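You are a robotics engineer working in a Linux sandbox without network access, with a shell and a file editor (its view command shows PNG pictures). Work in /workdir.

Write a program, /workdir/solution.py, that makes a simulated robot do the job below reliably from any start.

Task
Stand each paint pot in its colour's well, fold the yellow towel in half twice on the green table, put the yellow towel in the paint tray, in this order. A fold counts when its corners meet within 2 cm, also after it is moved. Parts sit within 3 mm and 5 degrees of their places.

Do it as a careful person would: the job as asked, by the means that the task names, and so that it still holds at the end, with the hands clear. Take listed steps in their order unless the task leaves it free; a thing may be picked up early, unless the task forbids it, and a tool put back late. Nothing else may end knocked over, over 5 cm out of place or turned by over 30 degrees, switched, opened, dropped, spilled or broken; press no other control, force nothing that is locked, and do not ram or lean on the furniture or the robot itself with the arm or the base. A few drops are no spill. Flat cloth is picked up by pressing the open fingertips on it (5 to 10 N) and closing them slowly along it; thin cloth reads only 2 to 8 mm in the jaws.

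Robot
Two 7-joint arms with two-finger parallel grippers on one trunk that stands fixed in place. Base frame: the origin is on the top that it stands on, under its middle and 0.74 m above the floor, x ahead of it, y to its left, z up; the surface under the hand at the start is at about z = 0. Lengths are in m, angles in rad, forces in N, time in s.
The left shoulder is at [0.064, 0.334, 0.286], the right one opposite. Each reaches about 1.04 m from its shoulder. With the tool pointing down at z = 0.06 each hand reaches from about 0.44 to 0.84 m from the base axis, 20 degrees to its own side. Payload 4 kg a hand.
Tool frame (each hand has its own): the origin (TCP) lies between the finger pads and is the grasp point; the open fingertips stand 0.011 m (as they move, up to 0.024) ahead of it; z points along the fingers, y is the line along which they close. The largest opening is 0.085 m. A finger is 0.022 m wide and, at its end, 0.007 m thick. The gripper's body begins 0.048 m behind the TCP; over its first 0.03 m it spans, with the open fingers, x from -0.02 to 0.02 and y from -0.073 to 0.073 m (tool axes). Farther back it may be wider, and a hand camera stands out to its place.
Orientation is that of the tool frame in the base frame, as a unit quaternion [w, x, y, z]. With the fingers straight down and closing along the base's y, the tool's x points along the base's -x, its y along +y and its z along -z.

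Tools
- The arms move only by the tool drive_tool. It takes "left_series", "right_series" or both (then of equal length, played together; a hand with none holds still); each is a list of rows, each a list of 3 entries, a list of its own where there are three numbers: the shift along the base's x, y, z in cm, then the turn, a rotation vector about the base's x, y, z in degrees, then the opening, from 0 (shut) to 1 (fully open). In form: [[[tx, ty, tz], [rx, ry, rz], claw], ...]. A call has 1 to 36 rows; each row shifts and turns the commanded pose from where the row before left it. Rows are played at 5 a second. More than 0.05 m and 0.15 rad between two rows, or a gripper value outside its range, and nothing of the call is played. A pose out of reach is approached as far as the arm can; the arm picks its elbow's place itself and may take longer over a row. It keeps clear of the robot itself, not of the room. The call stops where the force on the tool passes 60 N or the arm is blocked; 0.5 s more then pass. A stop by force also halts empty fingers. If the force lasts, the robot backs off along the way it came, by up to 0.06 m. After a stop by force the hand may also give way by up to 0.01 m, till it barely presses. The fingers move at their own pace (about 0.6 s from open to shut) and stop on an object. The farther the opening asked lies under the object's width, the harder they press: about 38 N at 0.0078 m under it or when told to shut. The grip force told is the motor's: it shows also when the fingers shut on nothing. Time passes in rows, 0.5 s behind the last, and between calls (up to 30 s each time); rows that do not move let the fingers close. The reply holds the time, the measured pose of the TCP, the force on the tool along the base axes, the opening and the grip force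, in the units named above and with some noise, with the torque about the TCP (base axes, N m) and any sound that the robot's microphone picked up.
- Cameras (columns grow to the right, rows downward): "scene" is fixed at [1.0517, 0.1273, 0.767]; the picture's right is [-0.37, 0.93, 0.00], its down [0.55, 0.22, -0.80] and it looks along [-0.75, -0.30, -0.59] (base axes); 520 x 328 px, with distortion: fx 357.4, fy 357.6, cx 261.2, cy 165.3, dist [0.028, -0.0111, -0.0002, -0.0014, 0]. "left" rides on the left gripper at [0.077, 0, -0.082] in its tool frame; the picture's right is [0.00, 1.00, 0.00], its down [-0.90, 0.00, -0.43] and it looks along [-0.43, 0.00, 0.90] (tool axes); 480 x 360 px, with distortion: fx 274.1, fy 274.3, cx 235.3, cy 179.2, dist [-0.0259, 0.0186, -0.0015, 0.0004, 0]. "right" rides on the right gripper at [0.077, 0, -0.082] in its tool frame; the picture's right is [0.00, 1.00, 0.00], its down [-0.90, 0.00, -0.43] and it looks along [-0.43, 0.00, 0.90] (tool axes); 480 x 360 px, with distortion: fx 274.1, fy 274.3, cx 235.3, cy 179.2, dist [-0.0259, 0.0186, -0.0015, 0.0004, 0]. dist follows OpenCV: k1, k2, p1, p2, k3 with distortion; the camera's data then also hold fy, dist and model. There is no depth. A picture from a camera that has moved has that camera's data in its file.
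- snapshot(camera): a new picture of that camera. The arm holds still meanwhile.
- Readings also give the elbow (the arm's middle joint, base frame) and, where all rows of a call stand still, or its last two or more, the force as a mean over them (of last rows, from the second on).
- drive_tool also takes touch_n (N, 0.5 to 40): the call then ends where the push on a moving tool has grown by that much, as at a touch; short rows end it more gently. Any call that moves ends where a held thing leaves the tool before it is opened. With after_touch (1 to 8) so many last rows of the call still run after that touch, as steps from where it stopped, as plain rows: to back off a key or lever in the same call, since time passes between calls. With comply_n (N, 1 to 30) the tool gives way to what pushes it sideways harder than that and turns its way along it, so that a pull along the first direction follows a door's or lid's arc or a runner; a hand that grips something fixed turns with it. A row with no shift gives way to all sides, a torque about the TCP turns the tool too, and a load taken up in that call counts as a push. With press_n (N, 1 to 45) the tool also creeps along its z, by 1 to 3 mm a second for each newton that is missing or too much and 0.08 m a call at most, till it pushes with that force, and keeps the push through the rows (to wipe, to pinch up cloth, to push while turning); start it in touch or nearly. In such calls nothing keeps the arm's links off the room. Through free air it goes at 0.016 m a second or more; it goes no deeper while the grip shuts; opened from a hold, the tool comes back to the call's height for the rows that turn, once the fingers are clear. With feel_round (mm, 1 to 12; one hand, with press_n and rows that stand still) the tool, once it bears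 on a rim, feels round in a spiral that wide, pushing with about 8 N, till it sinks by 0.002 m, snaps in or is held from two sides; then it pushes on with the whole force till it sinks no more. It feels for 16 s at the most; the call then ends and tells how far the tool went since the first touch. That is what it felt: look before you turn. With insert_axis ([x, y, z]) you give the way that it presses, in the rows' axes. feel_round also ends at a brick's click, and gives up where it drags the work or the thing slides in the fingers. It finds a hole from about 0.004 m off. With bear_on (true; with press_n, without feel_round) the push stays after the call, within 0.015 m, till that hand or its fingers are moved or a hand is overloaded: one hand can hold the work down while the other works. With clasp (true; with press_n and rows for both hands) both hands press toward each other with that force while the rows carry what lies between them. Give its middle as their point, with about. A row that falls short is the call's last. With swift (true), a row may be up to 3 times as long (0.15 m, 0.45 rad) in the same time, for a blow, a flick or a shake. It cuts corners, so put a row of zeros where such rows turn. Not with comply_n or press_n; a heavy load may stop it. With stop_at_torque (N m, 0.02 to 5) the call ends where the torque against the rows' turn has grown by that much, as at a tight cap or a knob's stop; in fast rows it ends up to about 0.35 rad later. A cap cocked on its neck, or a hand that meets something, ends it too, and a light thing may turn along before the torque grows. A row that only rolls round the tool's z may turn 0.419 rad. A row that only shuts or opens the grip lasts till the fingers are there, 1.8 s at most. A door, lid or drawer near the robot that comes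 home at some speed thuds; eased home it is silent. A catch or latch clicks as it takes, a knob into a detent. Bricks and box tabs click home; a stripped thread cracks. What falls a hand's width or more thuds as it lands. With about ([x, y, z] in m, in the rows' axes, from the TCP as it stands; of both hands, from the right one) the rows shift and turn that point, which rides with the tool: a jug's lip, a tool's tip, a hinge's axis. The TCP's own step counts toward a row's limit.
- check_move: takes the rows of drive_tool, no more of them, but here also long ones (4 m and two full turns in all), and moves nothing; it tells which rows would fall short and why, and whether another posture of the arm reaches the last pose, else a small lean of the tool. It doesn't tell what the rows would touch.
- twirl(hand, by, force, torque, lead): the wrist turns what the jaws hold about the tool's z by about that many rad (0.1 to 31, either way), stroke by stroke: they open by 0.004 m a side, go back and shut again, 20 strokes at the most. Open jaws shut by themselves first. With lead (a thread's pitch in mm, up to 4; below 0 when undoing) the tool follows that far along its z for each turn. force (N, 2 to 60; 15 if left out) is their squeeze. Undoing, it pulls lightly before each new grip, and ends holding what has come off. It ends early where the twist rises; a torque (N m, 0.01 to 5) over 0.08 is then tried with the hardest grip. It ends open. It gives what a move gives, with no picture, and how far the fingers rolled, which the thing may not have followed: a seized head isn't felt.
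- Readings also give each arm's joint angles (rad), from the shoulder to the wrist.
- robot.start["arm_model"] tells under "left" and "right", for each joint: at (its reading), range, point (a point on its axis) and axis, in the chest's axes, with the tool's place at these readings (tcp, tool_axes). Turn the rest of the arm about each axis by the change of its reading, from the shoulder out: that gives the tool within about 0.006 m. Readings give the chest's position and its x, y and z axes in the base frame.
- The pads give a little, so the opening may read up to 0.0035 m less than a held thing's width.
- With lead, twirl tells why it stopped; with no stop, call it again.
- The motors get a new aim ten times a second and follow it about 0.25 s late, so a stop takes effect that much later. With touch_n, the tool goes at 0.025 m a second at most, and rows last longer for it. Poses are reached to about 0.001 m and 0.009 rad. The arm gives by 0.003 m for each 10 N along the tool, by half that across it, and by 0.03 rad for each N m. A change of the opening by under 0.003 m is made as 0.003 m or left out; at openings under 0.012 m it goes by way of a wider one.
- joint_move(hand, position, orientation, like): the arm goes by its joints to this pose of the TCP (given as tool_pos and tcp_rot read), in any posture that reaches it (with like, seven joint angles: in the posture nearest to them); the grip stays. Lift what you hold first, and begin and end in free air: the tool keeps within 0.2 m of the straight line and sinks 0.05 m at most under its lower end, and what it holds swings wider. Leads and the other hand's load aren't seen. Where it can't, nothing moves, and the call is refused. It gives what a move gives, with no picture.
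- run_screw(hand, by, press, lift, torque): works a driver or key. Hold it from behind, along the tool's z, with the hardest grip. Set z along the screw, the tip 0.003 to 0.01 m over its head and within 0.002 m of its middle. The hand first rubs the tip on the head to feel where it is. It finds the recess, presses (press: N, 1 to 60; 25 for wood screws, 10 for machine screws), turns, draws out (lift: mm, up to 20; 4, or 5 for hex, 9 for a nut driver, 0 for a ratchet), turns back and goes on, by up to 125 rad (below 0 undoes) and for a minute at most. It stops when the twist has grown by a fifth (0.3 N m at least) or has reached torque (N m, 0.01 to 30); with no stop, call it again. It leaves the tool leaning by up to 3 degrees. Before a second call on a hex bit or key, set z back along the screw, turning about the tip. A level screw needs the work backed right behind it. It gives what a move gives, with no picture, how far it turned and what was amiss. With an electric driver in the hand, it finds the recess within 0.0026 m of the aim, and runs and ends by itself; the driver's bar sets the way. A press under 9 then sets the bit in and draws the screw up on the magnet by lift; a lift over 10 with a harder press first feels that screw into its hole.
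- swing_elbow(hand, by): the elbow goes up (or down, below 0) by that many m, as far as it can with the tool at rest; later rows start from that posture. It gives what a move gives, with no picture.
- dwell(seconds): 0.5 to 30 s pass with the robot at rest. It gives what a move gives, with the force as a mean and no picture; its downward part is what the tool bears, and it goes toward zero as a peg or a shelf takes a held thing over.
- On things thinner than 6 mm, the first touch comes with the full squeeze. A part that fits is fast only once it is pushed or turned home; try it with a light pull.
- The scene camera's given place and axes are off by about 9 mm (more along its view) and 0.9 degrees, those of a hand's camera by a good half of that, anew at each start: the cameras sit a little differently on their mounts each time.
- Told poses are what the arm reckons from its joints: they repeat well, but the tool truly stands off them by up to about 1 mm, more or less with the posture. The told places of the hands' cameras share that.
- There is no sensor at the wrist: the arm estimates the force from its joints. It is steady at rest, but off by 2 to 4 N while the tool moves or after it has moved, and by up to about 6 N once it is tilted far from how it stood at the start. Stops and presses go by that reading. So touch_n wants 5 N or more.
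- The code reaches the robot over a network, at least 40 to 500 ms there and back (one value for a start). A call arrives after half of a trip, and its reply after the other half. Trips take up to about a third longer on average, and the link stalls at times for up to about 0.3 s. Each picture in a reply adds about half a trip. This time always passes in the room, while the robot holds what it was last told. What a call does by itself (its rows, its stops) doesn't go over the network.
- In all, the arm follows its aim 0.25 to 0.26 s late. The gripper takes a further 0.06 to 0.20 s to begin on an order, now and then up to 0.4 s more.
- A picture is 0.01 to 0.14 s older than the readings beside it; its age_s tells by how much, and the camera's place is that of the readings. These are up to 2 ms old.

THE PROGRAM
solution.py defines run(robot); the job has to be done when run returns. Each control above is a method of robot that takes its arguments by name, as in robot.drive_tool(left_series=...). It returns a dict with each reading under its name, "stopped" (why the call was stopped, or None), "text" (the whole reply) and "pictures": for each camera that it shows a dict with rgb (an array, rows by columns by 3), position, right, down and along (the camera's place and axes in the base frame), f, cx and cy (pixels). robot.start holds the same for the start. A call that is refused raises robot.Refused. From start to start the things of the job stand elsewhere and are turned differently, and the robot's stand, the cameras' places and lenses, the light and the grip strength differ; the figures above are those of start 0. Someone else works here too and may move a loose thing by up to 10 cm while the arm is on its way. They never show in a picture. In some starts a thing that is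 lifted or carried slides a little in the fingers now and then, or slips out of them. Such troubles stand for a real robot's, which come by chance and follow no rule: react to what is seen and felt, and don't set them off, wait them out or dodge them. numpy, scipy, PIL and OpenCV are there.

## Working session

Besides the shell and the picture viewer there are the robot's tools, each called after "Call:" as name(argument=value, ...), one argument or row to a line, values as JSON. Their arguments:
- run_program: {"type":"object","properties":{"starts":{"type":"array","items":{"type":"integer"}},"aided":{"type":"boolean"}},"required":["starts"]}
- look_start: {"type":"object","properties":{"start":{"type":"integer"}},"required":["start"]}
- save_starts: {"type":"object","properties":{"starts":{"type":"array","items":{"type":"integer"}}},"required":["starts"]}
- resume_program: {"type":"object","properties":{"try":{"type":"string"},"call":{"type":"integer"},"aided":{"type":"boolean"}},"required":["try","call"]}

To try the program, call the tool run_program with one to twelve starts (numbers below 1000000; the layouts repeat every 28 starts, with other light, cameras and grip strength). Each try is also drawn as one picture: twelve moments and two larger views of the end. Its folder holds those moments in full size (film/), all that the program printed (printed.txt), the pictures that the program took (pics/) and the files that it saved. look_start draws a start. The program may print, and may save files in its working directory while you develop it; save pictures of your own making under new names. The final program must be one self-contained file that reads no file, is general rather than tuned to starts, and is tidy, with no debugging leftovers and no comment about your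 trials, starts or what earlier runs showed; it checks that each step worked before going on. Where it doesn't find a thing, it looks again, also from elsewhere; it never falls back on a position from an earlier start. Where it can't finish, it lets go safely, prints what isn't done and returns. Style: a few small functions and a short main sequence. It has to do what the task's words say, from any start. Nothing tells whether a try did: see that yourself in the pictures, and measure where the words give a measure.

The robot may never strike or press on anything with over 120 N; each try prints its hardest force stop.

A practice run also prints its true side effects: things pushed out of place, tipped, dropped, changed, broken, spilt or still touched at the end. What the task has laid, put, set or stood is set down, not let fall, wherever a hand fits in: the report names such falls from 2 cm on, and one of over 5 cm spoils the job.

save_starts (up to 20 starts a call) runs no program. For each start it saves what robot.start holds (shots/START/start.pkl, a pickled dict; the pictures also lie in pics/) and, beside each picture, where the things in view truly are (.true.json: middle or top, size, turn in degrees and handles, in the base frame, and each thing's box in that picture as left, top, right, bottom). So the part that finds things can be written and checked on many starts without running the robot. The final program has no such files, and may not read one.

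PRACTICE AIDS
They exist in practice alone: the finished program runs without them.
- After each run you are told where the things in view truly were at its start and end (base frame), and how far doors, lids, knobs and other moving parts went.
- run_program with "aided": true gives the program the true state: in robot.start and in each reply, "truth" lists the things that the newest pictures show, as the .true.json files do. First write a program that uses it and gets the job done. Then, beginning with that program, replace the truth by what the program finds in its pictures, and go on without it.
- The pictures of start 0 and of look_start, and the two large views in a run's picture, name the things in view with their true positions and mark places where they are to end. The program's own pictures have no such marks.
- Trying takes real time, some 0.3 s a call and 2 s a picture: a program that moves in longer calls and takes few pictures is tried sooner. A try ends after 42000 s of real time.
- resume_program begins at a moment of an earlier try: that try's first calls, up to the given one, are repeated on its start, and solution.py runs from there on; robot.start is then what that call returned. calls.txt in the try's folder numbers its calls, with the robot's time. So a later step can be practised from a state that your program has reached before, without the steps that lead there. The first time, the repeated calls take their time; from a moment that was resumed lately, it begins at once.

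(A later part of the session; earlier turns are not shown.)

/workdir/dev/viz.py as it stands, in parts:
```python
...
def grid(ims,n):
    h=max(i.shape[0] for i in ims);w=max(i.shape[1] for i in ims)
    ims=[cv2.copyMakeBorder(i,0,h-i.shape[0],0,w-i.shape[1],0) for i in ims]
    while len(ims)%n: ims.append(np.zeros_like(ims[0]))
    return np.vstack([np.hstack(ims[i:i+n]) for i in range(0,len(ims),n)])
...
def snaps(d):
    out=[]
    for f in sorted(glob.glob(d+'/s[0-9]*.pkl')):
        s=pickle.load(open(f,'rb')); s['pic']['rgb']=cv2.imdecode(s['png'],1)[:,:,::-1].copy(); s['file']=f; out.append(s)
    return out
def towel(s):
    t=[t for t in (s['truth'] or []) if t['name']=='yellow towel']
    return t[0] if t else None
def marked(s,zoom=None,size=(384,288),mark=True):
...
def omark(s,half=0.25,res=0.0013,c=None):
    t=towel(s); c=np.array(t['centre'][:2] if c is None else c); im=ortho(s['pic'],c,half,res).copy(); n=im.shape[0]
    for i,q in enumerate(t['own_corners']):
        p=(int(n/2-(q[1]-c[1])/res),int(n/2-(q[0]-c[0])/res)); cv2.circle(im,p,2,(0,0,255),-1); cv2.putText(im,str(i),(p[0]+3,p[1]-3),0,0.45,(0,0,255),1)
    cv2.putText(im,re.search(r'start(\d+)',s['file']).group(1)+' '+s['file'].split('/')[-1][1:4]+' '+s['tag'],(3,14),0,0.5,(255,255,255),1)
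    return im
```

Call:
run_program(
  starts=[1,9,15,27,24,3,5,10,14,22,25,8],
  aided=true,
)

```text
start 1: the program ran to its end; ended at 118 s after 55 calls; force stops 0; side effects: tea towel on the floor; picture: runs/014_start1/film.png
truly, at the start (base frame, m): yellow paint pot middle [0.449, -0.435, 0.024], turned -30.0 degrees; orange paint pot middle [0.24, -0.523, 0.024], turned 116.0 degrees; red paint pot middle [0.236, -0.662, 0.024], turned 3.0 degrees; pink paint pot middle [0.328, -0.601, 0.024], turned 136.0 degrees; purple paint pot middle [0.445, -0.72, 0.024], turned -179.0 degrees; blue paint pot middle [0.256, -0.385, 0.024], turned 142.0 degrees; teal paint pot middle [0.12, -0.574, 0.024], turned -56.0 degrees; green paint pot middle [0.351, -0.737, 0.024], turned 108.0 degrees; black paint pot middle [0.165, -0.727, 0.024], turned -89.0 degrees; yellow towel middle [0.243, -0.219, 0.021], its own corners [[0.277, -0.342, 0.001], [0.295, -0.209, 0.001], [0.166, -0.125, 0.001], [0.218, -0.331, 0.001]], 26% lying open; paint tray top [0.286, 0.135, 0.005], turned 90.0 degrees; folded orange shirt middle [0.279, -1.07, 0.031], turned 91.0 degrees; folded orange shirt middle [0.276, -1.074, 0.01], turned 89.0 degrees; paint tray middle [0.286, 0.11, 0.013], turned 90.0 degrees
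truly, at the end (base frame, m): yellow paint pot middle [0.441, -0.64, 0.024], turned -30.0 degrees; orange paint pot middle [0.381, -0.64, 0.024], turned 116.0 degrees; red paint pot middle [0.236, -0.662, 0.024], turned 3.0 degrees; pink paint pot middle [0.328, -0.601, 0.024], turned 136.0 degrees; purple paint pot middle [0.445, -0.72, 0.024], turned -179.0 degrees; blue paint pot middle [0.321, -0.69, 0.024], turned 142.0 degrees; teal paint pot middle [0.12, -0.574, 0.024], turned -56.0 degrees; green paint pot middle [0.351, -0.737, 0.024], turned 108.0 degrees; black paint pot middle [0.165, -0.727, 0.024], turned -89.0 degrees; yellow towel middle [0.5, -0.271, -0.725], its own corners [[0.516, -0.407, -0.739], [0.433, -0.122, -0.739], [0.547, -0.185, -0.702], [0.487, -0.467, -0.739]], 27% lying open; green table top [0.151, -0.2, 0.0], turned -90.0 degrees; paint tray top [0.286, 0.135, 0.005], turned 90.0 degrees
lost

start 9: the program ran to its end; ended at 160 s after 66 calls; force stops 0; side effects: none; picture: runs/014_start9/film.png
truly, at the start (base frame, m): yellow paint pot middle [0.381, -0.569, 0.024], turned 129.0 degrees; orange paint pot middle [0.265, -0.616, 0.024], turned -10.0 degrees; red paint pot middle [0.264, -0.401, 0.024], turned 143.0 degrees; pink paint pot middle [0.137, -0.543, 0.024], turned 122.0 degrees; purple paint pot middle [0.381, -0.733, 0.024], turned -64.0 degrees; blue paint pot middle [0.153, -0.705, 0.024], turned 39.0 degrees; teal paint pot middle [0.364, -0.637, 0.024], turned 113.0 degrees; green paint pot middle [0.148, -0.432, 0.024], turned 10.0 degrees; black paint pot middle [0.027, -0.553, 0.024], turned 95.0 degrees; yellow towel middle [0.204, -0.199, 0.022], its own corners [[0.194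, -0.337, 0.001], [0.252, -0.198, 0.001], [0.155, -0.095, 0.001], [0.127, -0.241, 0.001]], 22% lying open; paint tray top [0.286, 0.135, 0.005], turned 90.0 degrees; paint tray middle [0.286, 0.11, 0.013], turned 90.0 degrees
truly, at the end (base frame, m): yellow paint pot middle [0.441, -0.64, 0.024], turned 129.0 degrees; orange paint pot middle [0.265, -0.616, 0.024], turned -10.0 degrees; red paint pot middle [0.262, -0.691, 0.024], turned 143.0 degrees; pink paint pot middle [0.137, -0.543, 0.024], turned 122.0 degrees; purple paint pot middle [0.381, -0.733, 0.024], turned -64.0 degrees; blue paint pot middle [0.153, -0.705, 0.024], turned 39.0 degrees; teal paint pot middle [0.364, -0.637, 0.024], turned 113.0 degrees; green paint pot middle [0.202, -0.64, 0.024], turned 40.0 degrees; black paint pot middle [0.027, -0.553, 0.024], turned 95.0 degrees; yellow towel middle [0.242, -0.269, 0.009], its own corners [[0.276, -0.502, 0.002], [0.293, -0.234, 0.001], [0.184, -0.08, 0.001], [0.094, -0.281, 0.001]], 44% lying open; green table top [0.151, -0.2, 0.0], turned -90.0 degrees; paint tray top [0.286, 0.135, 0.005], turned 90.0 degrees
not flat

start 15: the program ran to its end; ended at 141 s after 59 calls; force stops 0; side effects: none; picture: runs/014_start15/film.png
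truly, at the start (base frame, m): yellow paint pot middle [0.317, -0.434, 0.024], turned 69.0 degrees; orange paint pot middle [0.144, -0.506, 0.024], turned 111.0 degrees; red paint pot middle [0.34, -0.521, 0.024], turned 62.0 degrees; pink paint pot middle [0.033, -0.429, 0.024], turned -97.0 degrees; purple paint pot middle [0.299, -0.651, 0.024], turned 166.0 degrees; blue paint pot middle [0.36, -0.582, 0.024], turned -98.0 degrees; teal paint pot middle [0.072, -0.574, 0.024], turned -1.0 degrees; green paint pot middle [0.194, -0.614, 0.024], turned 19.0 degrees; black paint pot middle [0.112, -0.651, 0.024], turned 96.0 degrees; yellow towel middle [0.251, -0.197, 0.02], its own corners [[0.212, -0.323, 0.001], [0.312, -0.217, 0.001], [0.255, -0.065, 0.001], [0.129, -0.248, 0.001]], 29% lying open; green table top [0.151, -0.2, 0.0], turned -90.0 degrees; paint tray top [0.286, 0.135, 0.005], turned 90.0 degrees; paint tray middle [0.286, 0.11, 0.013], turned 90.0 degrees; folded orange shirt middle [0.279, -1.07, 0.031], turned 91.0 degrees; folded orange shirt middle [0.276, -1.074, 0.01], turned 89.0 degrees
truly, at the end (base frame, m): yellow paint pot middle [0.441, -0.64, 0.024], turned 67.0 degrees; orange paint pot middle [0.144, -0.506, 0.024], turned 111.0 degrees; red paint pot middle [0.382, -0.691, 0.024], turned 62.0 degrees; pink paint pot middle [0.033, -0.429, 0.024], turned -97.0 degrees; purple paint pot middle [0.299, -0.651, 0.024], turned 166.0 degrees; blue paint pot middle [0.36, -0.582, 0.024], turned -98.0 degrees; teal paint pot middle [0.072, -0.574, 0.024], turned -1.0 degrees; green paint pot middle [0.194, -0.614, 0.024], turned 19.0 degrees; black paint pot middle [0.112, -0.651, 0.024], turned 96.0 degrees; yellow towel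 middle [0.261, -0.314, 0.007], its own corners [[0.302, -0.55, 0.001], [0.296, -0.278, 0.001], [0.213, -0.084, 0.001], [0.109, -0.337, 0.001]], 56% lying open; green table top [0.151, -0.2, 0.0], turned -90.0 degrees; paint tray top [0.286, 0.135, 0.005], turned 90.0 degrees
not flat

start 27: the program ran to its end; ended at 81 s after 39 calls; force stops 0; side effects: none; picture: runs/014_start27/film.png
truly, at the start (base frame, m): yellow paint pot middle [0.246, -0.743, 0.024], turned 103.0 degrees; orange paint pot middle [0.134, -0.61, 0.024], turned -173.0 degrees; red paint pot middle [0.474, -0.562, 0.024], turned -29.0 degrees; pink paint pot middle [0.186, -0.689, 0.024], turned -163.0 degrees; purple paint pot middle [0.407, -0.448, 0.024], turned 71.0 degrees; blue paint pot middle [0.041, -0.505, 0.024], turned 72.0 degrees; teal paint pot middle [0.15, -0.35, 0.024], turned 74.0 degrees; green paint pot middle [0.217, -0.564, 0.024], turned -30.0 degrees; black paint pot middle [0.301, -0.572, 0.024], turned 126.0 degrees; yellow towel middle [0.245, -0.243, 0.025], its own corners [[0.186, -0.343, 0.001], [0.29, -0.253, 0.001], [0.253, -0.119, 0.001], [0.113, -0.267, 0.001]], 23% lying open; green table top [0.151, -0.2, 0.0], turned -90.0 degrees; paint tray top [0.286, 0.135, 0.005], turned 90.0 degrees; paint tray middle [0.286, 0.11, 0.013], turned 90.0 degrees; folded orange shirt middle [0.279, -1.07, 0.031], turned 91.0 degrees
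truly, at the end (base frame, m): yellow paint pot middle [0.246, -0.743, 0.024], turned 103.0 degrees; orange paint pot middle [0.134, -0.61, 0.024], turned -173.0 degrees; red paint pot middle [0.441, -0.64, 0.024], turned -29.0 degrees; pink paint pot middle [0.186, -0.689, 0.024], turned -163.0 degrees; purple paint pot middle [0.261, -0.64, 0.024], turned 71.0 degrees; blue paint pot middle [0.041, -0.505, 0.024], turned 72.0 degrees; teal paint pot middle [0.382, -0.689, 0.024], turned 89.0 degrees; green paint pot middle [0.321, -0.64, 0.024], turned -30.0 degrees; black paint pot middle [0.301, -0.572, 0.024], turned 126.0 degrees; yellow towel middle [0.453, -0.324, 0.009], its own corners [[0.418, -0.504, 0.001], [0.478, -0.28, 0.001], [0.443, -0.096, 0.001], [0.338, -0.422, 0.001]], 37% lying open; green table top [0.151, -0.2, 0.0], turned -90.0 degrees; paint tray middle [0.286, 0.11, 0.013], turned 90.0 degrees
stopped in row 3 (right hand): the held thing left the tool; the commanded pose is now the measured one

start 24: the program ran to its end; ended at 150 s after 72 calls; force stops 0; side effects: none; picture: runs/014_start24/film.png
truly, at the start (base frame, m): yellow paint pot middle [0.082, -0.035, 0.024], turned -12.0 degrees; orange paint pot middle [0.159, -0.208, 0.024], turned 170.0 degrees; red paint pot middle [0.17, -0.108, 0.024], turned -161.0 degrees; pink paint pot middle [0.107, -0.136, 0.024], turned 37.0 degrees; purple paint pot middle [0.331, -0.345, 0.024], turned -150.0 degrees; blue paint pot middle [0.017, -0.126, 0.024], turned -130.0 degrees; teal paint pot middle [0.35, -0.235, 0.024], turned -105.0 degrees; green paint pot middle [0.141, -0.303, 0.024], turned -115.0 degrees; black paint pot middle [0.254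, -0.042, 0.024], turned 83.0 degrees; yellow towel middle [0.215, 0.22, 0.021], its own corners [[0.182, 0.098, 0.001], [0.265, 0.205, 0.001], [0.209, 0.343, 0.001], [0.174, 0.138, 0.003]], 24% lying open; green table top [0.151, 0.2, 0.0], turned -90.0 degrees; paint tray top [0.286, 0.535, 0.005], turned 90.0 degrees; paint tray middle [0.286, 0.51, 0.013], turned 90.0 degrees
truly, at the end (base frame, m): yellow paint pot middle [0.082, -0.035, 0.024], turned -12.0 degrees; orange paint pot middle [0.442, -0.315, 0.024], turned 154.0 degrees; red paint pot middle [0.259, -0.37, 0.024], turned -175.0 degrees; pink paint pot middle [0.107, -0.136, 0.024], turned 37.0 degrees; purple paint pot middle [0.331, -0.345, 0.024], turned -150.0 degrees; blue paint pot middle [0.017, -0.126, 0.024], turned -130.0 degrees; teal paint pot middle [0.381, -0.32, 0.024], turned -105.0 degrees; green paint pot middle [0.141, -0.303, 0.024], turned -115.0 degrees; black paint pot middle [0.443, -0.371, 0.024], turned 81.0 degrees; yellow towel middle [0.28, 0.047, 0.009], its own corners [[0.244, -0.175, 0.001], [0.319, 0.09, 0.001], [0.206, 0.231, 0.001], [0.246, -0.022, 0.008]], 39% lying open; green table top [0.151, 0.2, 0.0], turned -90.0 degrees; paint tray top [0.286, 0.535, 0.005], turned 90.0 degrees; folded orange shirt middle [0.279, -0.67, 0.031], turned 91.0 degrees; folded orange shirt middle [0.276, -0.674, 0.01], turned 89.0 degrees
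not flat

start 3: the program ran to its end; ended at 171 s after 73 calls; force stops 0; side effects: none; picture: runs/014_start3/film.png
truly, at the start (base frame, m): yellow paint pot middle [0.438, -0.488, 0.024], turned -142.0 degrees; orange paint pot middle [0.264, -0.609, 0.024], turned -32.0 degrees; red paint pot middle [0.352, -0.596, 0.024], turned 91.0 degrees; pink paint pot middle [0.087, -0.505, 0.024], turned 115.0 degrees; purple paint pot middle [0.424, -0.589, 0.024], turned 55.0 degrees; blue paint pot middle [0.184, -0.558, 0.024], turned 179.0 degrees; teal paint pot middle [0.219, -0.426, 0.024], turned -169.0 degrees; green paint pot middle [0.335, -0.402, 0.024], turned 161.0 degrees; black paint pot middle [0.062, -0.598, 0.024], turned -78.0 degrees; yellow towel middle [0.228, -0.175, 0.022], its own corners [[0.235, -0.297, 0.001], [0.276, -0.164, 0.001], [0.188, -0.057, 0.001], [0.143, -0.253, 0.001]], 25% lying open; green table top [0.151, -0.2, 0.0], turned -90.0 degrees; paint tray top [0.286, 0.135, 0.005], turned 90.0 degrees; paint tray middle [0.286, 0.11, 0.013], turned 90.0 degrees; folded orange shirt middle [0.279, -1.07, 0.031], turned 91.0 degrees; folded orange shirt middle [0.276, -1.074, 0.01], turned 89.0 degrees
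truly, at the end (base frame, m): yellow paint pot middle [0.441, -0.69, 0.024], turned -142.0 degrees; orange paint pot middle [0.264, -0.609, 0.024], turned -32.0 degrees; red paint pot middle [0.352, -0.596, 0.024], turned 91.0 degrees; pink paint pot middle [0.087, -0.505, 0.024], turned 115.0 degrees; purple paint pot middle [0.424, -0.589, 0.024], turned 55.0 degrees; blue paint pot middle [0.322, -0.69, 0.024], turned 179.0 degrees; teal paint pot middle [0.201, -0.69, 0.024], turned -170.0 degrees; green paint pot middle [0.382, -0.69, 0.024], turned 161.0 degrees; black paint pot middle [0.062, -0.598, 0.024], turned -78.0 degrees; yellow towel middle [0.268, -0.286, 0.008], its own corners [[0.23, -0.495, 0.001], [0.295, -0.22, 0.001], [0.203, -0.094, 0.001], [0.163, -0.351, 0.001]], 42% lying open; green table top [0.151, -0.2, 0.0], turned -90.0 degrees; paint tray top [0.286, 0.135, 0.005], turned 90.0 degrees
not flat

start 5: the program ran to its end; ended at 125 s after 62 calls; force stops 0; side effects: tea towel on the floor; picture: runs/014_start5/film.png
truly, at the start (base frame, m): yellow paint pot middle [0.369, -0.648, 0.024], turned 160.0 degrees; orange paint pot middle [0.358, -0.532, 0.024], turned 157.0 degrees; red paint pot middle [0.138, -0.622, 0.024], turned 101.0 degrees; pink paint pot middle [0.062, -0.524, 0.024], turned -138.0 degrees; purple paint pot middle [0.449, -0.59, 0.024], turned -146.0 degrees; blue paint pot middle [0.231, -0.624, 0.024], turned 47.0 degrees; teal paint pot middle [0.256, -0.389, 0.024], turned -82.0 degrees; green paint pot middle [0.241, -0.55, 0.024], turned 96.0 degrees; black paint pot middle [0.371, -0.439, 0.024], turned -137.0 degrees; yellow towel middle [0.283, -0.225, 0.023],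 its own corners [[0.27, -0.358, 0.001], [0.337, -0.225, 0.001], [0.255, -0.1, 0.001], [0.178, -0.272, 0.001]], 24% lying open; green table top [0.151, -0.2, 0.0], turned -90.0 degrees; paint tray top [0.286, 0.135, 0.005], turned 90.0 degrees; paint tray middle [0.286, 0.11, 0.013], turned 90.0 degrees
truly, at the end (base frame, m): yellow paint pot middle [0.369, -0.648, 0.024], turned 160.0 degrees; orange paint pot middle [0.441, -0.69, 0.024], turned 158.0 degrees; red paint pot middle [0.138, -0.622, 0.024], turned 101.0 degrees; pink paint pot middle [0.062, -0.524, 0.024], turned -138.0 degrees; purple paint pot middle [0.449, -0.59, 0.024], turned -146.0 degrees; blue paint pot middle [0.231, -0.624, 0.024], turned 47.0 degrees; teal paint pot middle [0.201, -0.69, 0.024], turned -81.0 degrees; green paint pot middle [0.322, -0.69, 0.024], turned 98.0 degrees; black paint pot middle [0.261, -0.691, 0.024], turned -136.0 degrees; yellow towel middle [0.516, -0.25, -0.728], its own corners [[0.532, -0.48, -0.739], [0.562, -0.195, -0.739], [0.52, -0.023, -0.731], [0.606, -0.262, -0.738]], 28% lying open; green table top [0.151, -0.2, 0.0], turned -90.0 degrees; paint tray top [0.286, 0.135, 0.005], turned 90.0 degrees
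lost

start 10: the program ran to its end; ended at 161 s after 73 calls; force stops 0; side effects: none; picture: runs/014_start10/film.png
truly, at the start (base frame, m): yellow paint pot middle [0.242, -0.597, 0.024], turned 34.0 degrees; orange paint pot middle [0.449, -0.527, 0.024], turned -44.0 degrees; red paint pot middle [0.449, -0.461, 0.024], turned 117.0 degrees; pink paint pot middle [0.343, -0.46, 0.024], turned 173.0 degrees; purple paint pot middle [0.181, -0.547, 0.024], turned 69.0 degrees; blue paint pot middle [0.123, -0.653, 0.024], turned -117.0 degrees; teal paint pot middle [0.41, -0.602, 0.024], turned -2.0 degrees; green paint pot middle [0.108, -0.434, 0.024], turned -154.0 degrees; black paint pot middle [0.393, -0.709, 0.024], turned -19.0 degrees; yellow towel middle [0.272, -0.275, 0.023], its own corners [[0.292, -0.394, 0.001], [0.327, -0.255, 0.001], [0.206, -0.165, 0.001], [0.199, -0.353, 0.001]], 26% lying open; green table top [0.151, -0.2, 0.0], turned -90.0 degrees; paint tray top [0.286, 0.135, 0.005], turned 90.0 degrees; paint tray middle [0.286, 0.11, 0.013], turned 90.0 degrees; folded orange shirt middle [0.279, -1.07, 0.031], turned 91.0 degrees; folded orange shirt middle [0.276, -1.074, 0.01], turned 89.0 degrees
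truly, at the end (base frame, m): yellow paint pot middle [0.242, -0.597, 0.024], turned 34.0 degrees; orange paint pot middle [0.321, -0.64, 0.024], turned -29.0 degrees; red paint pot middle [0.261, -0.691, 0.024], turned 117.0 degrees; pink paint pot middle [0.201, -0.69, 0.024], turned 173.0 degrees; purple paint pot middle [0.441, -0.691, 0.024], turned 67.0 degrees; blue paint pot middle [0.123, -0.653, 0.024], turned -117.0 degrees; teal paint pot middle [0.41, -0.602, 0.024], turned -2.0 degrees; green paint pot middle [0.108, -0.434, 0.024], turned -154.0 degrees; black paint pot middle [0.393, -0.709, 0.024], turned -19.0 degrees; yellow towel middle [0.259, -0.265, 0.006], its own corners [[0.284, -0.509, 0.001], [0.321, -0.213, 0.001], [0.206, -0.077, 0.001], [0.114, -0.291, 0.001]], 53% lying open; green table top [0.151, -0.2, 0.0], turned -90.0 degrees; paint tray top [0.286, 0.135, 0.005], turned 90.0 degrees
not flat

start 14: the program ran to its end; ended at 205 s after 97 calls; force stops 0; side effects: tea towel is still touched; picture: runs/014_start14/film.png
truly, at the start (base frame, m): yellow paint pot middle [0.452, -0.594, 0.024], turned 26.0 degrees; orange paint pot middle [0.186, -0.423, 0.024], turned 129.0 degrees; red paint pot middle [0.444, -0.397, 0.024], turned 144.0 degrees; pink paint pot middle [0.119, -0.554, 0.024], turned 94.0 degrees; purple paint pot middle [0.19, -0.734, 0.024], turned -39.0 degrees; blue paint pot middle [0.341, -0.729, 0.024], turned -56.0 degrees; teal paint pot middle [0.242, -0.523, 0.024], turned -67.0 degrees; green paint pot middle [0.187, -0.584, 0.024], turned 85.0 degrees; black paint pot middle [0.455, -0.467, 0.024], turned 151.0 degrees; yellow towel middle [0.306, -0.305, 0.024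], its own corners [[0.279, -0.43, 0.001], [0.346, -0.306, 0.001], [0.277, -0.188, 0.001], [0.213, -0.348, 0.001]], 21% lying open; green table top [0.151, -0.2, 0.0], turned -90.0 degrees; paint tray top [0.286, 0.135, 0.005], turned 90.0 degrees; paint tray middle [0.286, 0.11, 0.013], turned 90.0 degrees; folded orange shirt middle [0.279, -1.07, 0.031], turned 91.0 degrees; folded orange shirt middle [0.276, -1.074, 0.01], turned 89.0 degrees
truly, at the end (base frame, m): yellow paint pot middle [0.452, -0.594, 0.024], turned 26.0 degrees; orange paint pot middle [0.382, -0.64, 0.024], turned 129.0 degrees; red paint pot middle [0.261, -0.64, 0.024], turned 144.0 degrees; pink paint pot middle [0.119, -0.554, 0.024], turned 94.0 degrees; purple paint pot middle [0.19, -0.734, 0.024], turned -39.0 degrees; blue paint pot middle [0.341, -0.729, 0.024], turned -56.0 degrees; teal paint pot middle [0.441, -0.69, 0.024], turned -66.0 degrees; green paint pot middle [0.187, -0.584, 0.024], turned 85.0 degrees; black paint pot middle [0.321, -0.64, 0.024], turned 152.0 degrees; yellow towel middle [0.324, -0.257, 0.015], its own corners [[0.295, -0.437, 0.009], [0.273, -0.071, 0.017], [0.456, -0.079, 0.008], [0.365, -0.459, 0.001]], 53% lying open; paint tray top [0.286, 0.135, 0.005], turned 90.0 degrees; paint tray middle [0.286, 0.11, 0.013], turned 90.0 degrees
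right hand out of reach, approached as far as the arm can

start 22: the program ran to its end; ended at 162 s after 80 calls; force stops 0; side effects: none; picture: runs/014_start22/film.png
truly, at the start (base frame, m): yellow paint pot middle [0.149, -0.632, 0.024], turned -43.0 degrees; orange paint pot middle [0.228, -0.404, 0.024], turned -146.0 degrees; red paint pot middle [0.439, -0.585, 0.024], turned -108.0 degrees; pink paint pot middle [0.209, -0.709, 0.024], turned -97.0 degrees; purple paint pot middle [0.398, -0.404, 0.024], turned 159.0 degrees; blue paint pot middle [0.269, -0.654, 0.024], turned 156.0 degrees; teal paint pot middle [0.238, -0.47, 0.024], turned -63.0 degrees; green paint pot middle [0.324, -0.561, 0.024], turned 30.0 degrees; black paint pot middle [0.171, -0.559, 0.024], turned 133.0 degrees; yellow towel middle [0.213, -0.246, 0.022], its own corners [[0.248, -0.372, 0.001], [0.202, -0.223, 0.001], [0.161, -0.114, 0.001], [0.102, -0.241, 0.001]], 24% lying open; green table top [0.151, -0.2, 0.0], turned -90.0 degrees; paint tray top [0.286, 0.135, 0.005], turned 90.0 degrees; folded orange shirt middle [0.279, -1.07, 0.031], turned 91.0 degrees; folded orange shirt middle [0.276, -1.074, 0.01], turned 89.0 degrees; paint tray middle [0.286, 0.11, 0.013], turned 90.0 degrees
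truly, at the end (base frame, m): yellow paint pot middle [0.149, -0.632, 0.024], turned -43.0 degrees; orange paint pot middle [0.38, -0.64, 0.024], turned -146.0 degrees; red paint pot middle [0.439, -0.583, 0.024], turned -108.0 degrees; pink paint pot middle [0.209, -0.709, 0.024], turned -97.0 degrees; purple paint pot middle [0.442, -0.695, 0.024], turned 156.0 degrees; blue paint pot middle [0.269, -0.654, 0.024], turned 156.0 degrees; teal paint pot middle [0.322, -0.69, 0.024], turned -33.0 degrees; green paint pot middle [0.2, -0.64, 0.024], turned 30.0 degrees; black paint pot middle [0.441, -0.639, 0.024], turned 133.0 degrees; yellow towel middle [0.303, -0.314, 0.005], its own corners [[0.464, -0.499, 0.001], [0.265, -0.231, 0.001], [0.201, -0.088, 0.001], [0.172, -0.473, 0.001]], 70% lying open; green table top [0.151, -0.2, 0.0], turned -90.0 degrees; paint tray top [0.286, 0.135, 0.005], turned 90.0 degrees
not flat

start 25: the program ran to its end; ended at 141 s after 69 calls; force stops 0; side effects: tea towel on the floor; picture: runs/014_start25/film.png
truly, at the start (base frame, m): yellow paint pot middle [0.424, -0.654, 0.024], turned -80.0 degrees; orange paint pot middle [0.397, -0.72, 0.024], turned -99.0 degrees; red paint pot middle [0.282, -0.555, 0.024], turned -147.0 degrees; pink paint pot middle [0.06, -0.521, 0.024], turned -56.0 degrees; purple paint pot middle [0.213, -0.511, 0.024], turned 84.0 degrees; blue paint pot middle [0.408, -0.423, 0.024], turned 71.0 degrees; teal paint pot middle [0.21, -0.597, 0.024], turned 20.0 degrees; green paint pot middle [0.381, -0.569, 0.024], turned -30.0 degrees; black paint pot middle [0.452, -0.488, 0.024], turned 127.0 degrees; yellow towel middle [0.323, -0.284, 0.022],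 its own corners [[0.32, -0.408, 0.001], [0.375, -0.277, 0.001], [0.283, -0.162, 0.001], [0.205, -0.342, 0.001]], 25% lying open; green table top [0.151, -0.2, 0.0], turned -90.0 degrees; paint tray top [0.286, 0.135, 0.005], turned 90.0 degrees; paint tray middle [0.286, 0.11, 0.013], turned 90.0 degrees; folded orange shirt middle [0.279, -1.07, 0.031], turned 91.0 degrees; folded orange shirt middle [0.276, -1.074, 0.01], turned 89.0 degrees
truly, at the end (base frame, m): yellow paint pot middle [0.424, -0.654, 0.024], turned -80.0 degrees; orange paint pot middle [0.397, -0.72, 0.024], turned -99.0 degrees; red paint pot middle [0.321, -0.634, 0.024], turned -150.0 degrees; pink paint pot middle [0.06, -0.521, 0.024], turned -56.0 degrees; purple paint pot middle [0.262, -0.697, 0.024], turned 100.0 degrees; blue paint pot middle [0.2, -0.69, 0.024], turned 70.0 degrees; teal paint pot middle [0.21, -0.597, 0.024], turned 20.0 degrees; green paint pot middle [0.263, -0.641, 0.024], turned -27.0 degrees; black paint pot middle [0.321, -0.69, 0.024], turned 127.0 degrees; yellow towel middle [0.504, -0.368, -0.728], its own corners [[0.422, -0.387, -0.739], [0.493, -0.541, -0.739], [0.427, -0.266, -0.734], [0.486, -0.215, -0.739]], 27% lying open; green table top [0.151, -0.2, 0.0], turned -90.0 degrees; paint tray top [0.286, 0.135, 0.005], turned 90.0 degrees
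lost

start 8: the program ran to its end; ended at 144 s after 75 calls; force stops 0; side effects: none; picture: runs/014_start8/film.png
truly, at the start (base frame, m): yellow paint pot middle [0.36, -0.145, 0.024], turned 75.0 degrees; orange paint pot middle [0.361, -0.069, 0.024], turned -74.0 degrees; red paint pot middle [0.278, -0.28, 0.024], turned -17.0 degrees; pink paint pot middle [0.067, -0.169, 0.024], turned 170.0 degrees; purple paint pot middle [0.117, -0.235, 0.024], turned 124.0 degrees; blue paint pot middle [0.427, -0.254, 0.024], turned 131.0 degrees; teal paint pot middle [0.395, 0.039, 0.024], turned 90.0 degrees; green paint pot middle [0.103, -0.003, 0.024], turned -114.0 degrees; black paint pot middle [0.33, 0.014, 0.024], turned -32.0 degrees; yellow towel middle [0.325, 0.135, 0.023], its own corners [[0.292, 0.024, 0.001], [0.373, 0.123, 0.001], [0.312, 0.259, 0.001], [0.202, 0.066, 0.001]], 26% lying open; green table top [0.151, 0.2, 0.0], turned -90.0 degrees; paint tray top [0.286, 0.535, 0.005], turned 90.0 degrees; paint tray middle [0.286, 0.51, 0.013], turned 90.0 degrees
truly, at the end (base frame, m): yellow paint pot middle [0.381, -0.32, 0.024], turned 74.0 degrees; orange paint pot middle [0.441, -0.37, 0.024], turned -74.0 degrees; red paint pot middle [0.278, -0.28, 0.024], turned -17.0 degrees; pink paint pot middle [0.067, -0.169, 0.024], turned 170.0 degrees; purple paint pot middle [0.117, -0.235, 0.024], turned 124.0 degrees; blue paint pot middle [0.427, -0.254, 0.024], turned 131.0 degrees; teal paint pot middle [0.32, -0.37, 0.024], turned 91.0 degrees; green paint pot middle [0.103, -0.003, 0.024], turned -114.0 degrees; black paint pot middle [0.235, -0.34, 0.017], turned 40.0 degrees; yellow towel middle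 [0.248, 0.025, 0.009], its own corners [[0.199, -0.167, 0.001], [0.297, 0.058, 0.001], [0.213, 0.212, 0.001], [0.124, -0.048, 0.001]], 36% lying open; green table top [0.151, 0.2, 0.0], turned -90.0 degrees; paint tray top [0.286, 0.535, 0.005], turned 90.0 degrees; folded orange shirt middle [0.279, -0.67, 0.031], turned 91.0 degrees; folded orange shirt middle [0.276, -0.674, 0.01], turned 89.0 degrees
not flat
```

```bash
cd /workdir; for d in runs/014_*; do echo $d; grep -E "SCOOP|GAP|HELD|FOLD1|SHEAR|RELAID|SLIP|GIVEUP|TIGHT" $d/log.txt | cut -c1-200; done
```

```text
runs/014_start1
GIVEUP lost
runs/014_start10
GIVEUP not flat
runs/014_start14
SCOOP left lean 25 tilt -4 over 0.02900000000000008 None
SCOOP right lean 25 tilt 0 over 0.019000000000000072 None
GAP left 0.0052
GAP right 0.0064
SLIP right hand out of reach, approached as far as the arm can
runs/014_start15
GIVEUP not flat
runs/014_start22
GIVEUP not flat
runs/014_start24
GIVEUP not flat
runs/014_start25
GIVEUP lost
runs/014_start27
SLIP stopped in row 3 (right hand): the held thing left the tool; the commanded pose is now the measured one
runs/014_start3
GIVEUP not flat
runs/014_start5
GIVEUP lost
runs/014_start8
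GIVEUP not flat
runs/014_start9
GIVEUP not flat
```

```bash
cd /workdir; cat > /tmp/a.py <<'E'
import sys; sys.path.insert(0,'dev')
from viz import *
ims=[]
for n in (1,9,15,24,3,5,10,14,22,25,8):
    S=[s for s in snaps(f'runs/014_start{n}') if s['tag'] in('out','back') and towel(s)]
    S=[omark(s,0.28,0.0028,c=[0.34,0.04 if n in(8,24) else -0.28]) for s in S]
    ims+=S+[np.zeros_like(S[0])]*(4-len(S))
cv2.imwrite('viz/a.png',grid(ims,8))
S=snaps('runs/014_start14'); i=[k for k,s in enumerate(S) if s['tag']=='placed'][0]
cv2.imwrite('viz/b.png',grid([marked(s,size=(480,360),zoom=0.7 if s['camera']=='scene' else None) for s in S[i:]],3))
E
python3 /tmp/a.py; sed -n '/placed/,$p' runs/014_start14/log.txt | cut -c1-250
```

```text
[84] snap right placed
TOWEL placed [[0.51, -0.444, -0.052], [0.52, -0.073, -0.024], [0.239, -0.086, 0.001], [0.345, -0.463, 0.001]] open 0.77 top 0.03 sides [0.372 0.282 0.392 0.174] diag [0.452 0.428] {'centre': [0.414, -0.261, -0.002]}
[85] t=186.7 r=593 L 23  [0.5021, -0.0854, 0.0625] F [0.6, 0.0, -0.5] gap 0.0728 q [0.8, 1.3, 0.7, 0.7, -0.9, 1.8, -1.9]  
SCOOP left lean 25 tilt -4 over 0.02900000000000008 None
[86] t=188.1 r=597 L 3  [0.5013, -0.0836, 0.0013] F [0.8, -0.7, -1.2] gap 0.0728 q [0.8, 1.3, 0.7, 0.7, -0.9, 1.6, -1.9]  
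[87] snap left before scoop
[88] t=192.4 r=620 R 14  [0.4912, -0.4315, 0.0622] F [-0.6, 1.1, 2.6] gap 0.072 q [-2.8, -1.2, -2.0, 1.3, -0.7, 1.6, -0.7]  
SCOOP right lean 25 tilt 0 over 0.019000000000000072 None
[89] t=193.7 r=627 R 3  [0.4923, -0.4304, 0.0017] F [-0.4, 1.2, 1.0] gap 0.072 q [-2.9, -1.3, -2.0, 1.4, -0.8, 1.5, -0.7]  
[90] snap right before scoop
[91] t=195.1 r=637 L 3  [0.4749, -0.085, 0.0032] F [1.5, -0.5, 0.3] gap 0.0728 q [0.9, 1.3, 0.7, 0.9, -0.9, 1.6, -1.9]  
[91] t=195.1 r=637 R 3  [0.4758, -0.4317, 0.0025] F [-0.1, 1.2, 1.4] gap 0.0724 q [-2.8, -1.3, -2.0, 1.4, -0.8, 1.4, -0.7]  
[92] t=197.9 r=661 L 11  [0.5098, -0.0824, 0.0246] F [9.6, 0.0, -3.0] gap 0.0052 q [0.8, 1.3, 0.7, 0.7, -0.9, 1.7, -1.9]  
[92] t=197.9 r=661 R 11  [0.5085, -0.4288, 0.0246] F [10.5, 1.9, -1.1] gap 0.0064 q [-2.9, -1.3, -2.0, 1.3, -0.8, 1.5, -0.8]  
GAP left 0.0052
[93] snap left scooped
GAP right 0.0064
[94] snap right scooped
[95] t=201.2 r=693 L 12  [0.5347, -0.0862, 0.2932] F [1.1, -0.7, -0.6] gap 0.0024 q [0.9, 0.9, 0.9, 0.6, -0.7, 1.8, -2.0]  
[95] t=201.2 r=693 R 12  [0.535, -0.4311, 0.2929] F [-2.3, 0.8, 1.6] gap 0.004 q [-2.7, -0.8, -1.8, 1.3, -0.7, 1.7, -0.7]  
[96] snap scene hang
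TOWEL hang [[0.547, -0.442, 0.248], [0.535, -0.073, 0.267], [0.586, -0.088, 0.074], [0.552, -0.453, 0.154]] open 0.2 top 0.303 sides [0.37  0.2   0.375 0.095] diag [0.396 0.397] {'centre': [0.538, -0.258, 0.21]}
[97] t=205.3 r=737 L 15  [0.272, -0.0838, 0.0435] F [2.2, -0.2, 0.7] gap 0.0024 q [1.7, 0.9, 0.9, 1.8, -0.9, 0.9, -1.9]  ['row 14 (row 14: joint 1 at its end (1 is at the shoulder); short by 0.004 m and 0.017 rad)']
[97] t=205.3 r=737 R 15  [0.2758, -0.4348, 0.0421] F [0.2, 2.4, 0.6] gap 0.004 q [-3.1, -1.2, -1.6, 2.3, -1.2, 1.5, 0.6]  ['row 14 (row 14: joint 1 at its end (1 is at the shoulder); short by 0.004 m and 0.017 rad)']
SLIP right hand out of reach, approached as far as the arm can
```

View /workdir/viz/a.png

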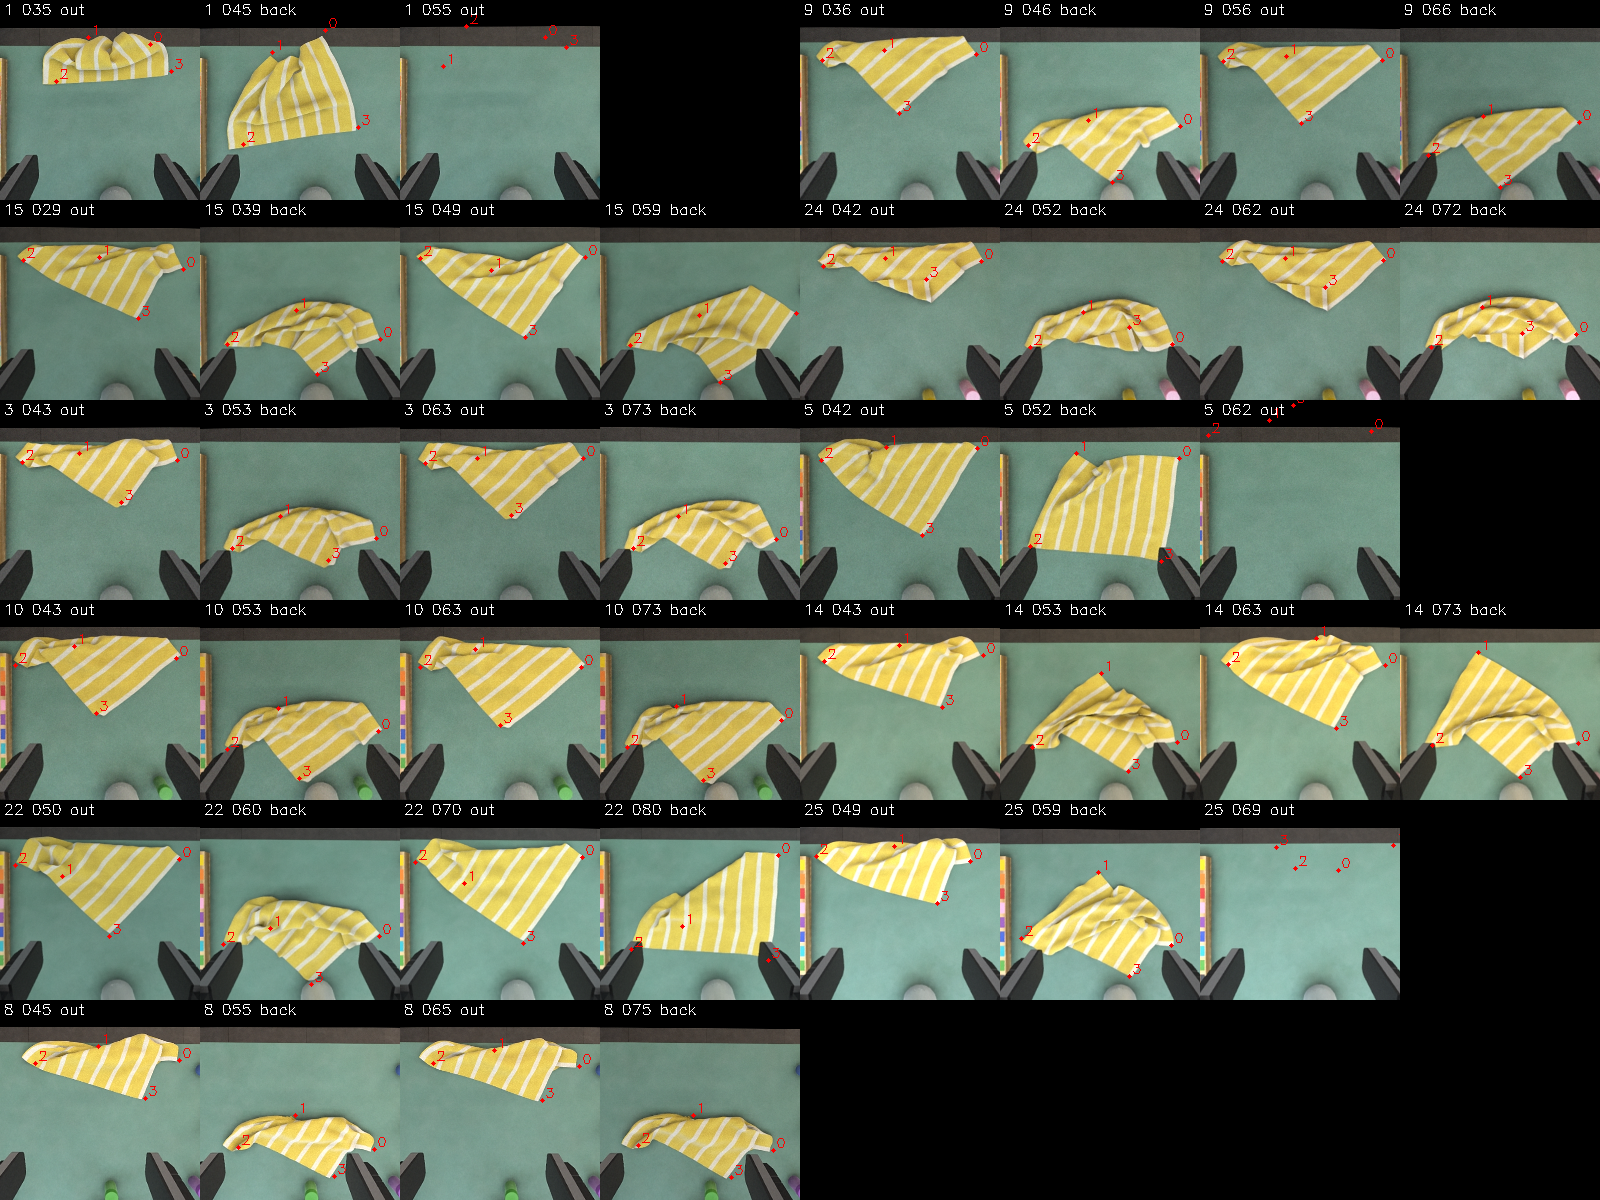

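View /workdir/viz/b.png

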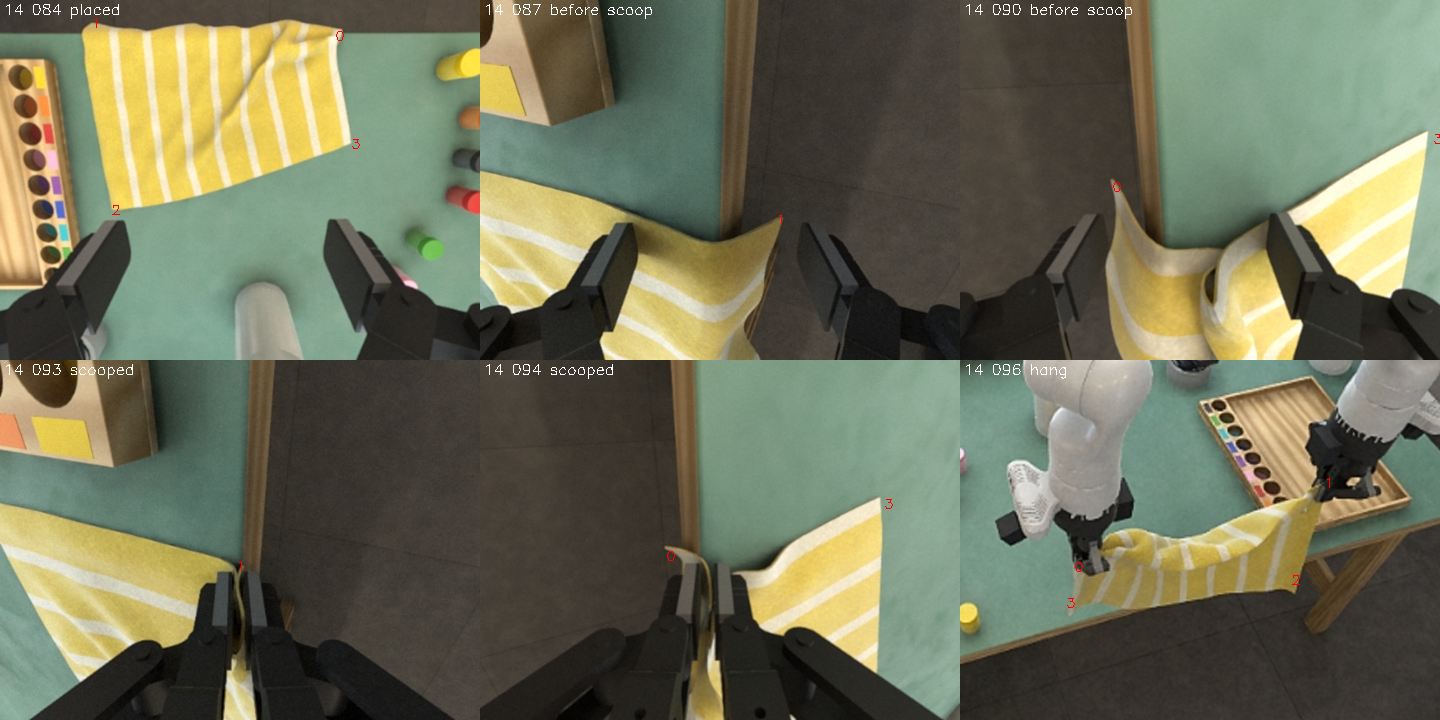

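```bash
cd /workdir
grep " R " runs/014_start14/log.txt | sed -E 's/r=[0-9]+//; s/F \[[^]]*\]//; s/gap [0-9.]+//' | cut -c1-140 | sed -n '30,75p'
```

```text
[38] t=70.1  R 12 {'press_n': 7} [0.4617, -0.4791, 0.0262]   q [-0.6, 0.8, -0.4, 1.9, 0.5, 0.6, -0.1]  
[40] t=71.4  R 3  [0.4615, -0.4801, 0.1095]   q [-0.7, 0.6, -0.5, 1.8, 0.4, 0.8, 0.0]  
[42] t=79.1  R 9  [0.3313, -0.2796, 0.3236]   q [-0.7, -0.3, -0.6, 2.0, -0.2, 1.2, 0.1]  
[45] t=87.2  R 9  [0.4705, -0.4701, 0.1093]   q [-0.7, 0.6, -0.5, 1.8, 0.4, 0.8, -0.1]  
[46] t=88.5  R 4  [0.4705, -0.4707, 0.0268]   q [-0.6, 0.8, -0.4, 1.9, 0.5, 0.6, -0.1]  
[47] t=89.9  R 4 {'press_n': 7} [0.471, -0.4706, 0.0253]   q [-0.6, 0.8, -0.4, 1.9, 0.5, 0.6, -0.1]  
[48] t=93.2  R 13 {'press_n': 7} [0.2304, -0.4639, 0.0281]   q [-1.0, 0.6, -0.4, 2.3, 0.5, 0.5, 0.1]  
[50] t=94.5  R 3  [0.2312, -0.464, 0.1099]   q [-1.1, 0.4, -0.6, 2.3, 0.3, 0.8, 0.3]  
[52] t=102.8  R 9  [0.332, -0.281, 0.3241]   q [-1.1, -0.4, -0.8, 2.0, -0.4, 1.3, 0.4]  
[55] t=110.5  R 8  [0.2593, -0.4612, 0.1091]   q [-1.2, 0.5, -0.7, 2.2, 0.4, 0.8, 0.1]  
[56] t=111.9  R 4  [0.2587, -0.4626, 0.0274]   q [-1.0, 0.7, -0.5, 2.3, 0.6, 0.5, -0.1]  
[57] t=113.3  R 4 {'press_n': 7} [0.2587, -0.4628, 0.0272]   q [-1.0, 0.7, -0.5, 2.3, 0.6, 0.5, -0.1]  
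[58] t=116.3  R 12 {'press_n': 7} [0.4605, -0.4697, 0.0249]   q [-0.6, 0.8, -0.5, 1.9, 0.6, 0.6, -0.2]  
[60] t=117.7  R 3  [0.4599, -0.4695, 0.1081]   q [-0.7, 0.6, -0.6, 1.9, 0.4, 0.8, -0.1]  
[62] t=126.2  R 9  [0.3326, -0.2797, 0.323]   q [-0.8, -0.3, -0.7, 2.0, -0.2, 1.2, 0.1]  
[65] t=134.0  R 8  [0.448, -0.477, 0.1098]   q [-0.8, 0.6, -0.6, 1.9, 0.5, 0.8, -0.1]  
[66] t=136.1  R 4  [0.446, -0.4773, 0.027]   q [-0.7, 0.7, -0.5, 2.0, 0.6, 0.6, -0.2]  
[67] t=137.5  R 4 {'press_n': 7} [0.4467, -0.4772, 0.0246]   q [-0.7, 0.7, -0.5, 2.0, 0.6, 0.6, -0.2]  
[68] t=140.5  R 12 {'press_n': 7} [0.2308, -0.4641, 0.0286]   q [-1.0, 0.7, -0.5, 2.3, 0.6, 0.5, 0.1]  
[70] t=141.7  R 3  [0.2313, -0.4643, 0.1095]   q [-1.2, 0.4, -0.7, 2.3, 0.3, 0.8, 0.3]  
[72] t=149.3  R 9  [0.3322, -0.2796, 0.3242]   q [-1.2, -0.5, -0.8, 2.0, -0.4, 1.3, 0.4]  
[74] t=153.2  R 10  [0.1998, -0.6287, 0.2805]   q [-1.9, 0.2, -0.9, 1.8, 0.1, 1.2, -0.1]  
[76] t=163.5  R 11  [0.1979, -0.4407, 0.1104]   q [-1.4, 0.6, -0.9, 2.3, 0.4, 1.0, 0.1]  
[77] t=165.6  R 4  [0.1963, -0.4423, 0.0286]   q [-1.2, 0.8, -0.7, 2.3, 0.7, 0.7, -0.1]  
[78] t=167.0  R 4 {'press_n': 7} [0.1965, -0.4415, 0.0294]   q [-1.2, 0.8, -0.7, 2.3, 0.7, 0.8, -0.1]  
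[79] t=170.6  R 15 {'press_n': 7} [0.4481, -0.4486, 0.0249]   q [-0.7, 0.8, -0.6, 2.0, 0.8, 0.6, -0.4]  
[81] t=172.7  R 3  [0.4487, -0.4489, 0.1091]   q [-0.8, 0.6, -0.8, 1.9, 0.6, 0.8, -0.3]  
[83] t=181.4  R 8  [0.3317, -0.2795, 0.3233]   q [-1.0, -0.4, -0.8, 2.0, -0.3, 1.2, 0.3]  
[88] t=192.4  R 14  [0.4912, -0.4315, 0.0622]   q [-2.8, -1.2, -2.0, 1.3, -0.7, 1.6, -0.7]  
[89] t=193.7  R 3  [0.4923, -0.4304, 0.0017]   q [-2.9, -1.3, -2.0, 1.4, -0.8, 1.5, -0.7]  
[91] t=195.1  R 3  [0.4758, -0.4317, 0.0025]   q [-2.8, -1.3, -2.0, 1.4, -0.8, 1.4, -0.7]  
[92] t=197.9  R 11  [0.5085, -0.4288, 0.0246]   q [-2.9, -1.3, -2.0, 1.3, -0.8, 1.5, -0.8]  
[95] t=201.2  R 12  [0.535, -0.4311, 0.2929]   q [-2.7, -0.8, -1.8, 1.3, -0.7, 1.7, -0.7]  
[97] t=205.3  R 15  [0.2758, -0.4348, 0.0421]   q [-3.1, -1.2, -1.6, 2.3, -1.2, 1.5, 0.6]  ['row 14 (row 14: joint 1 at its end (1 is at the
```

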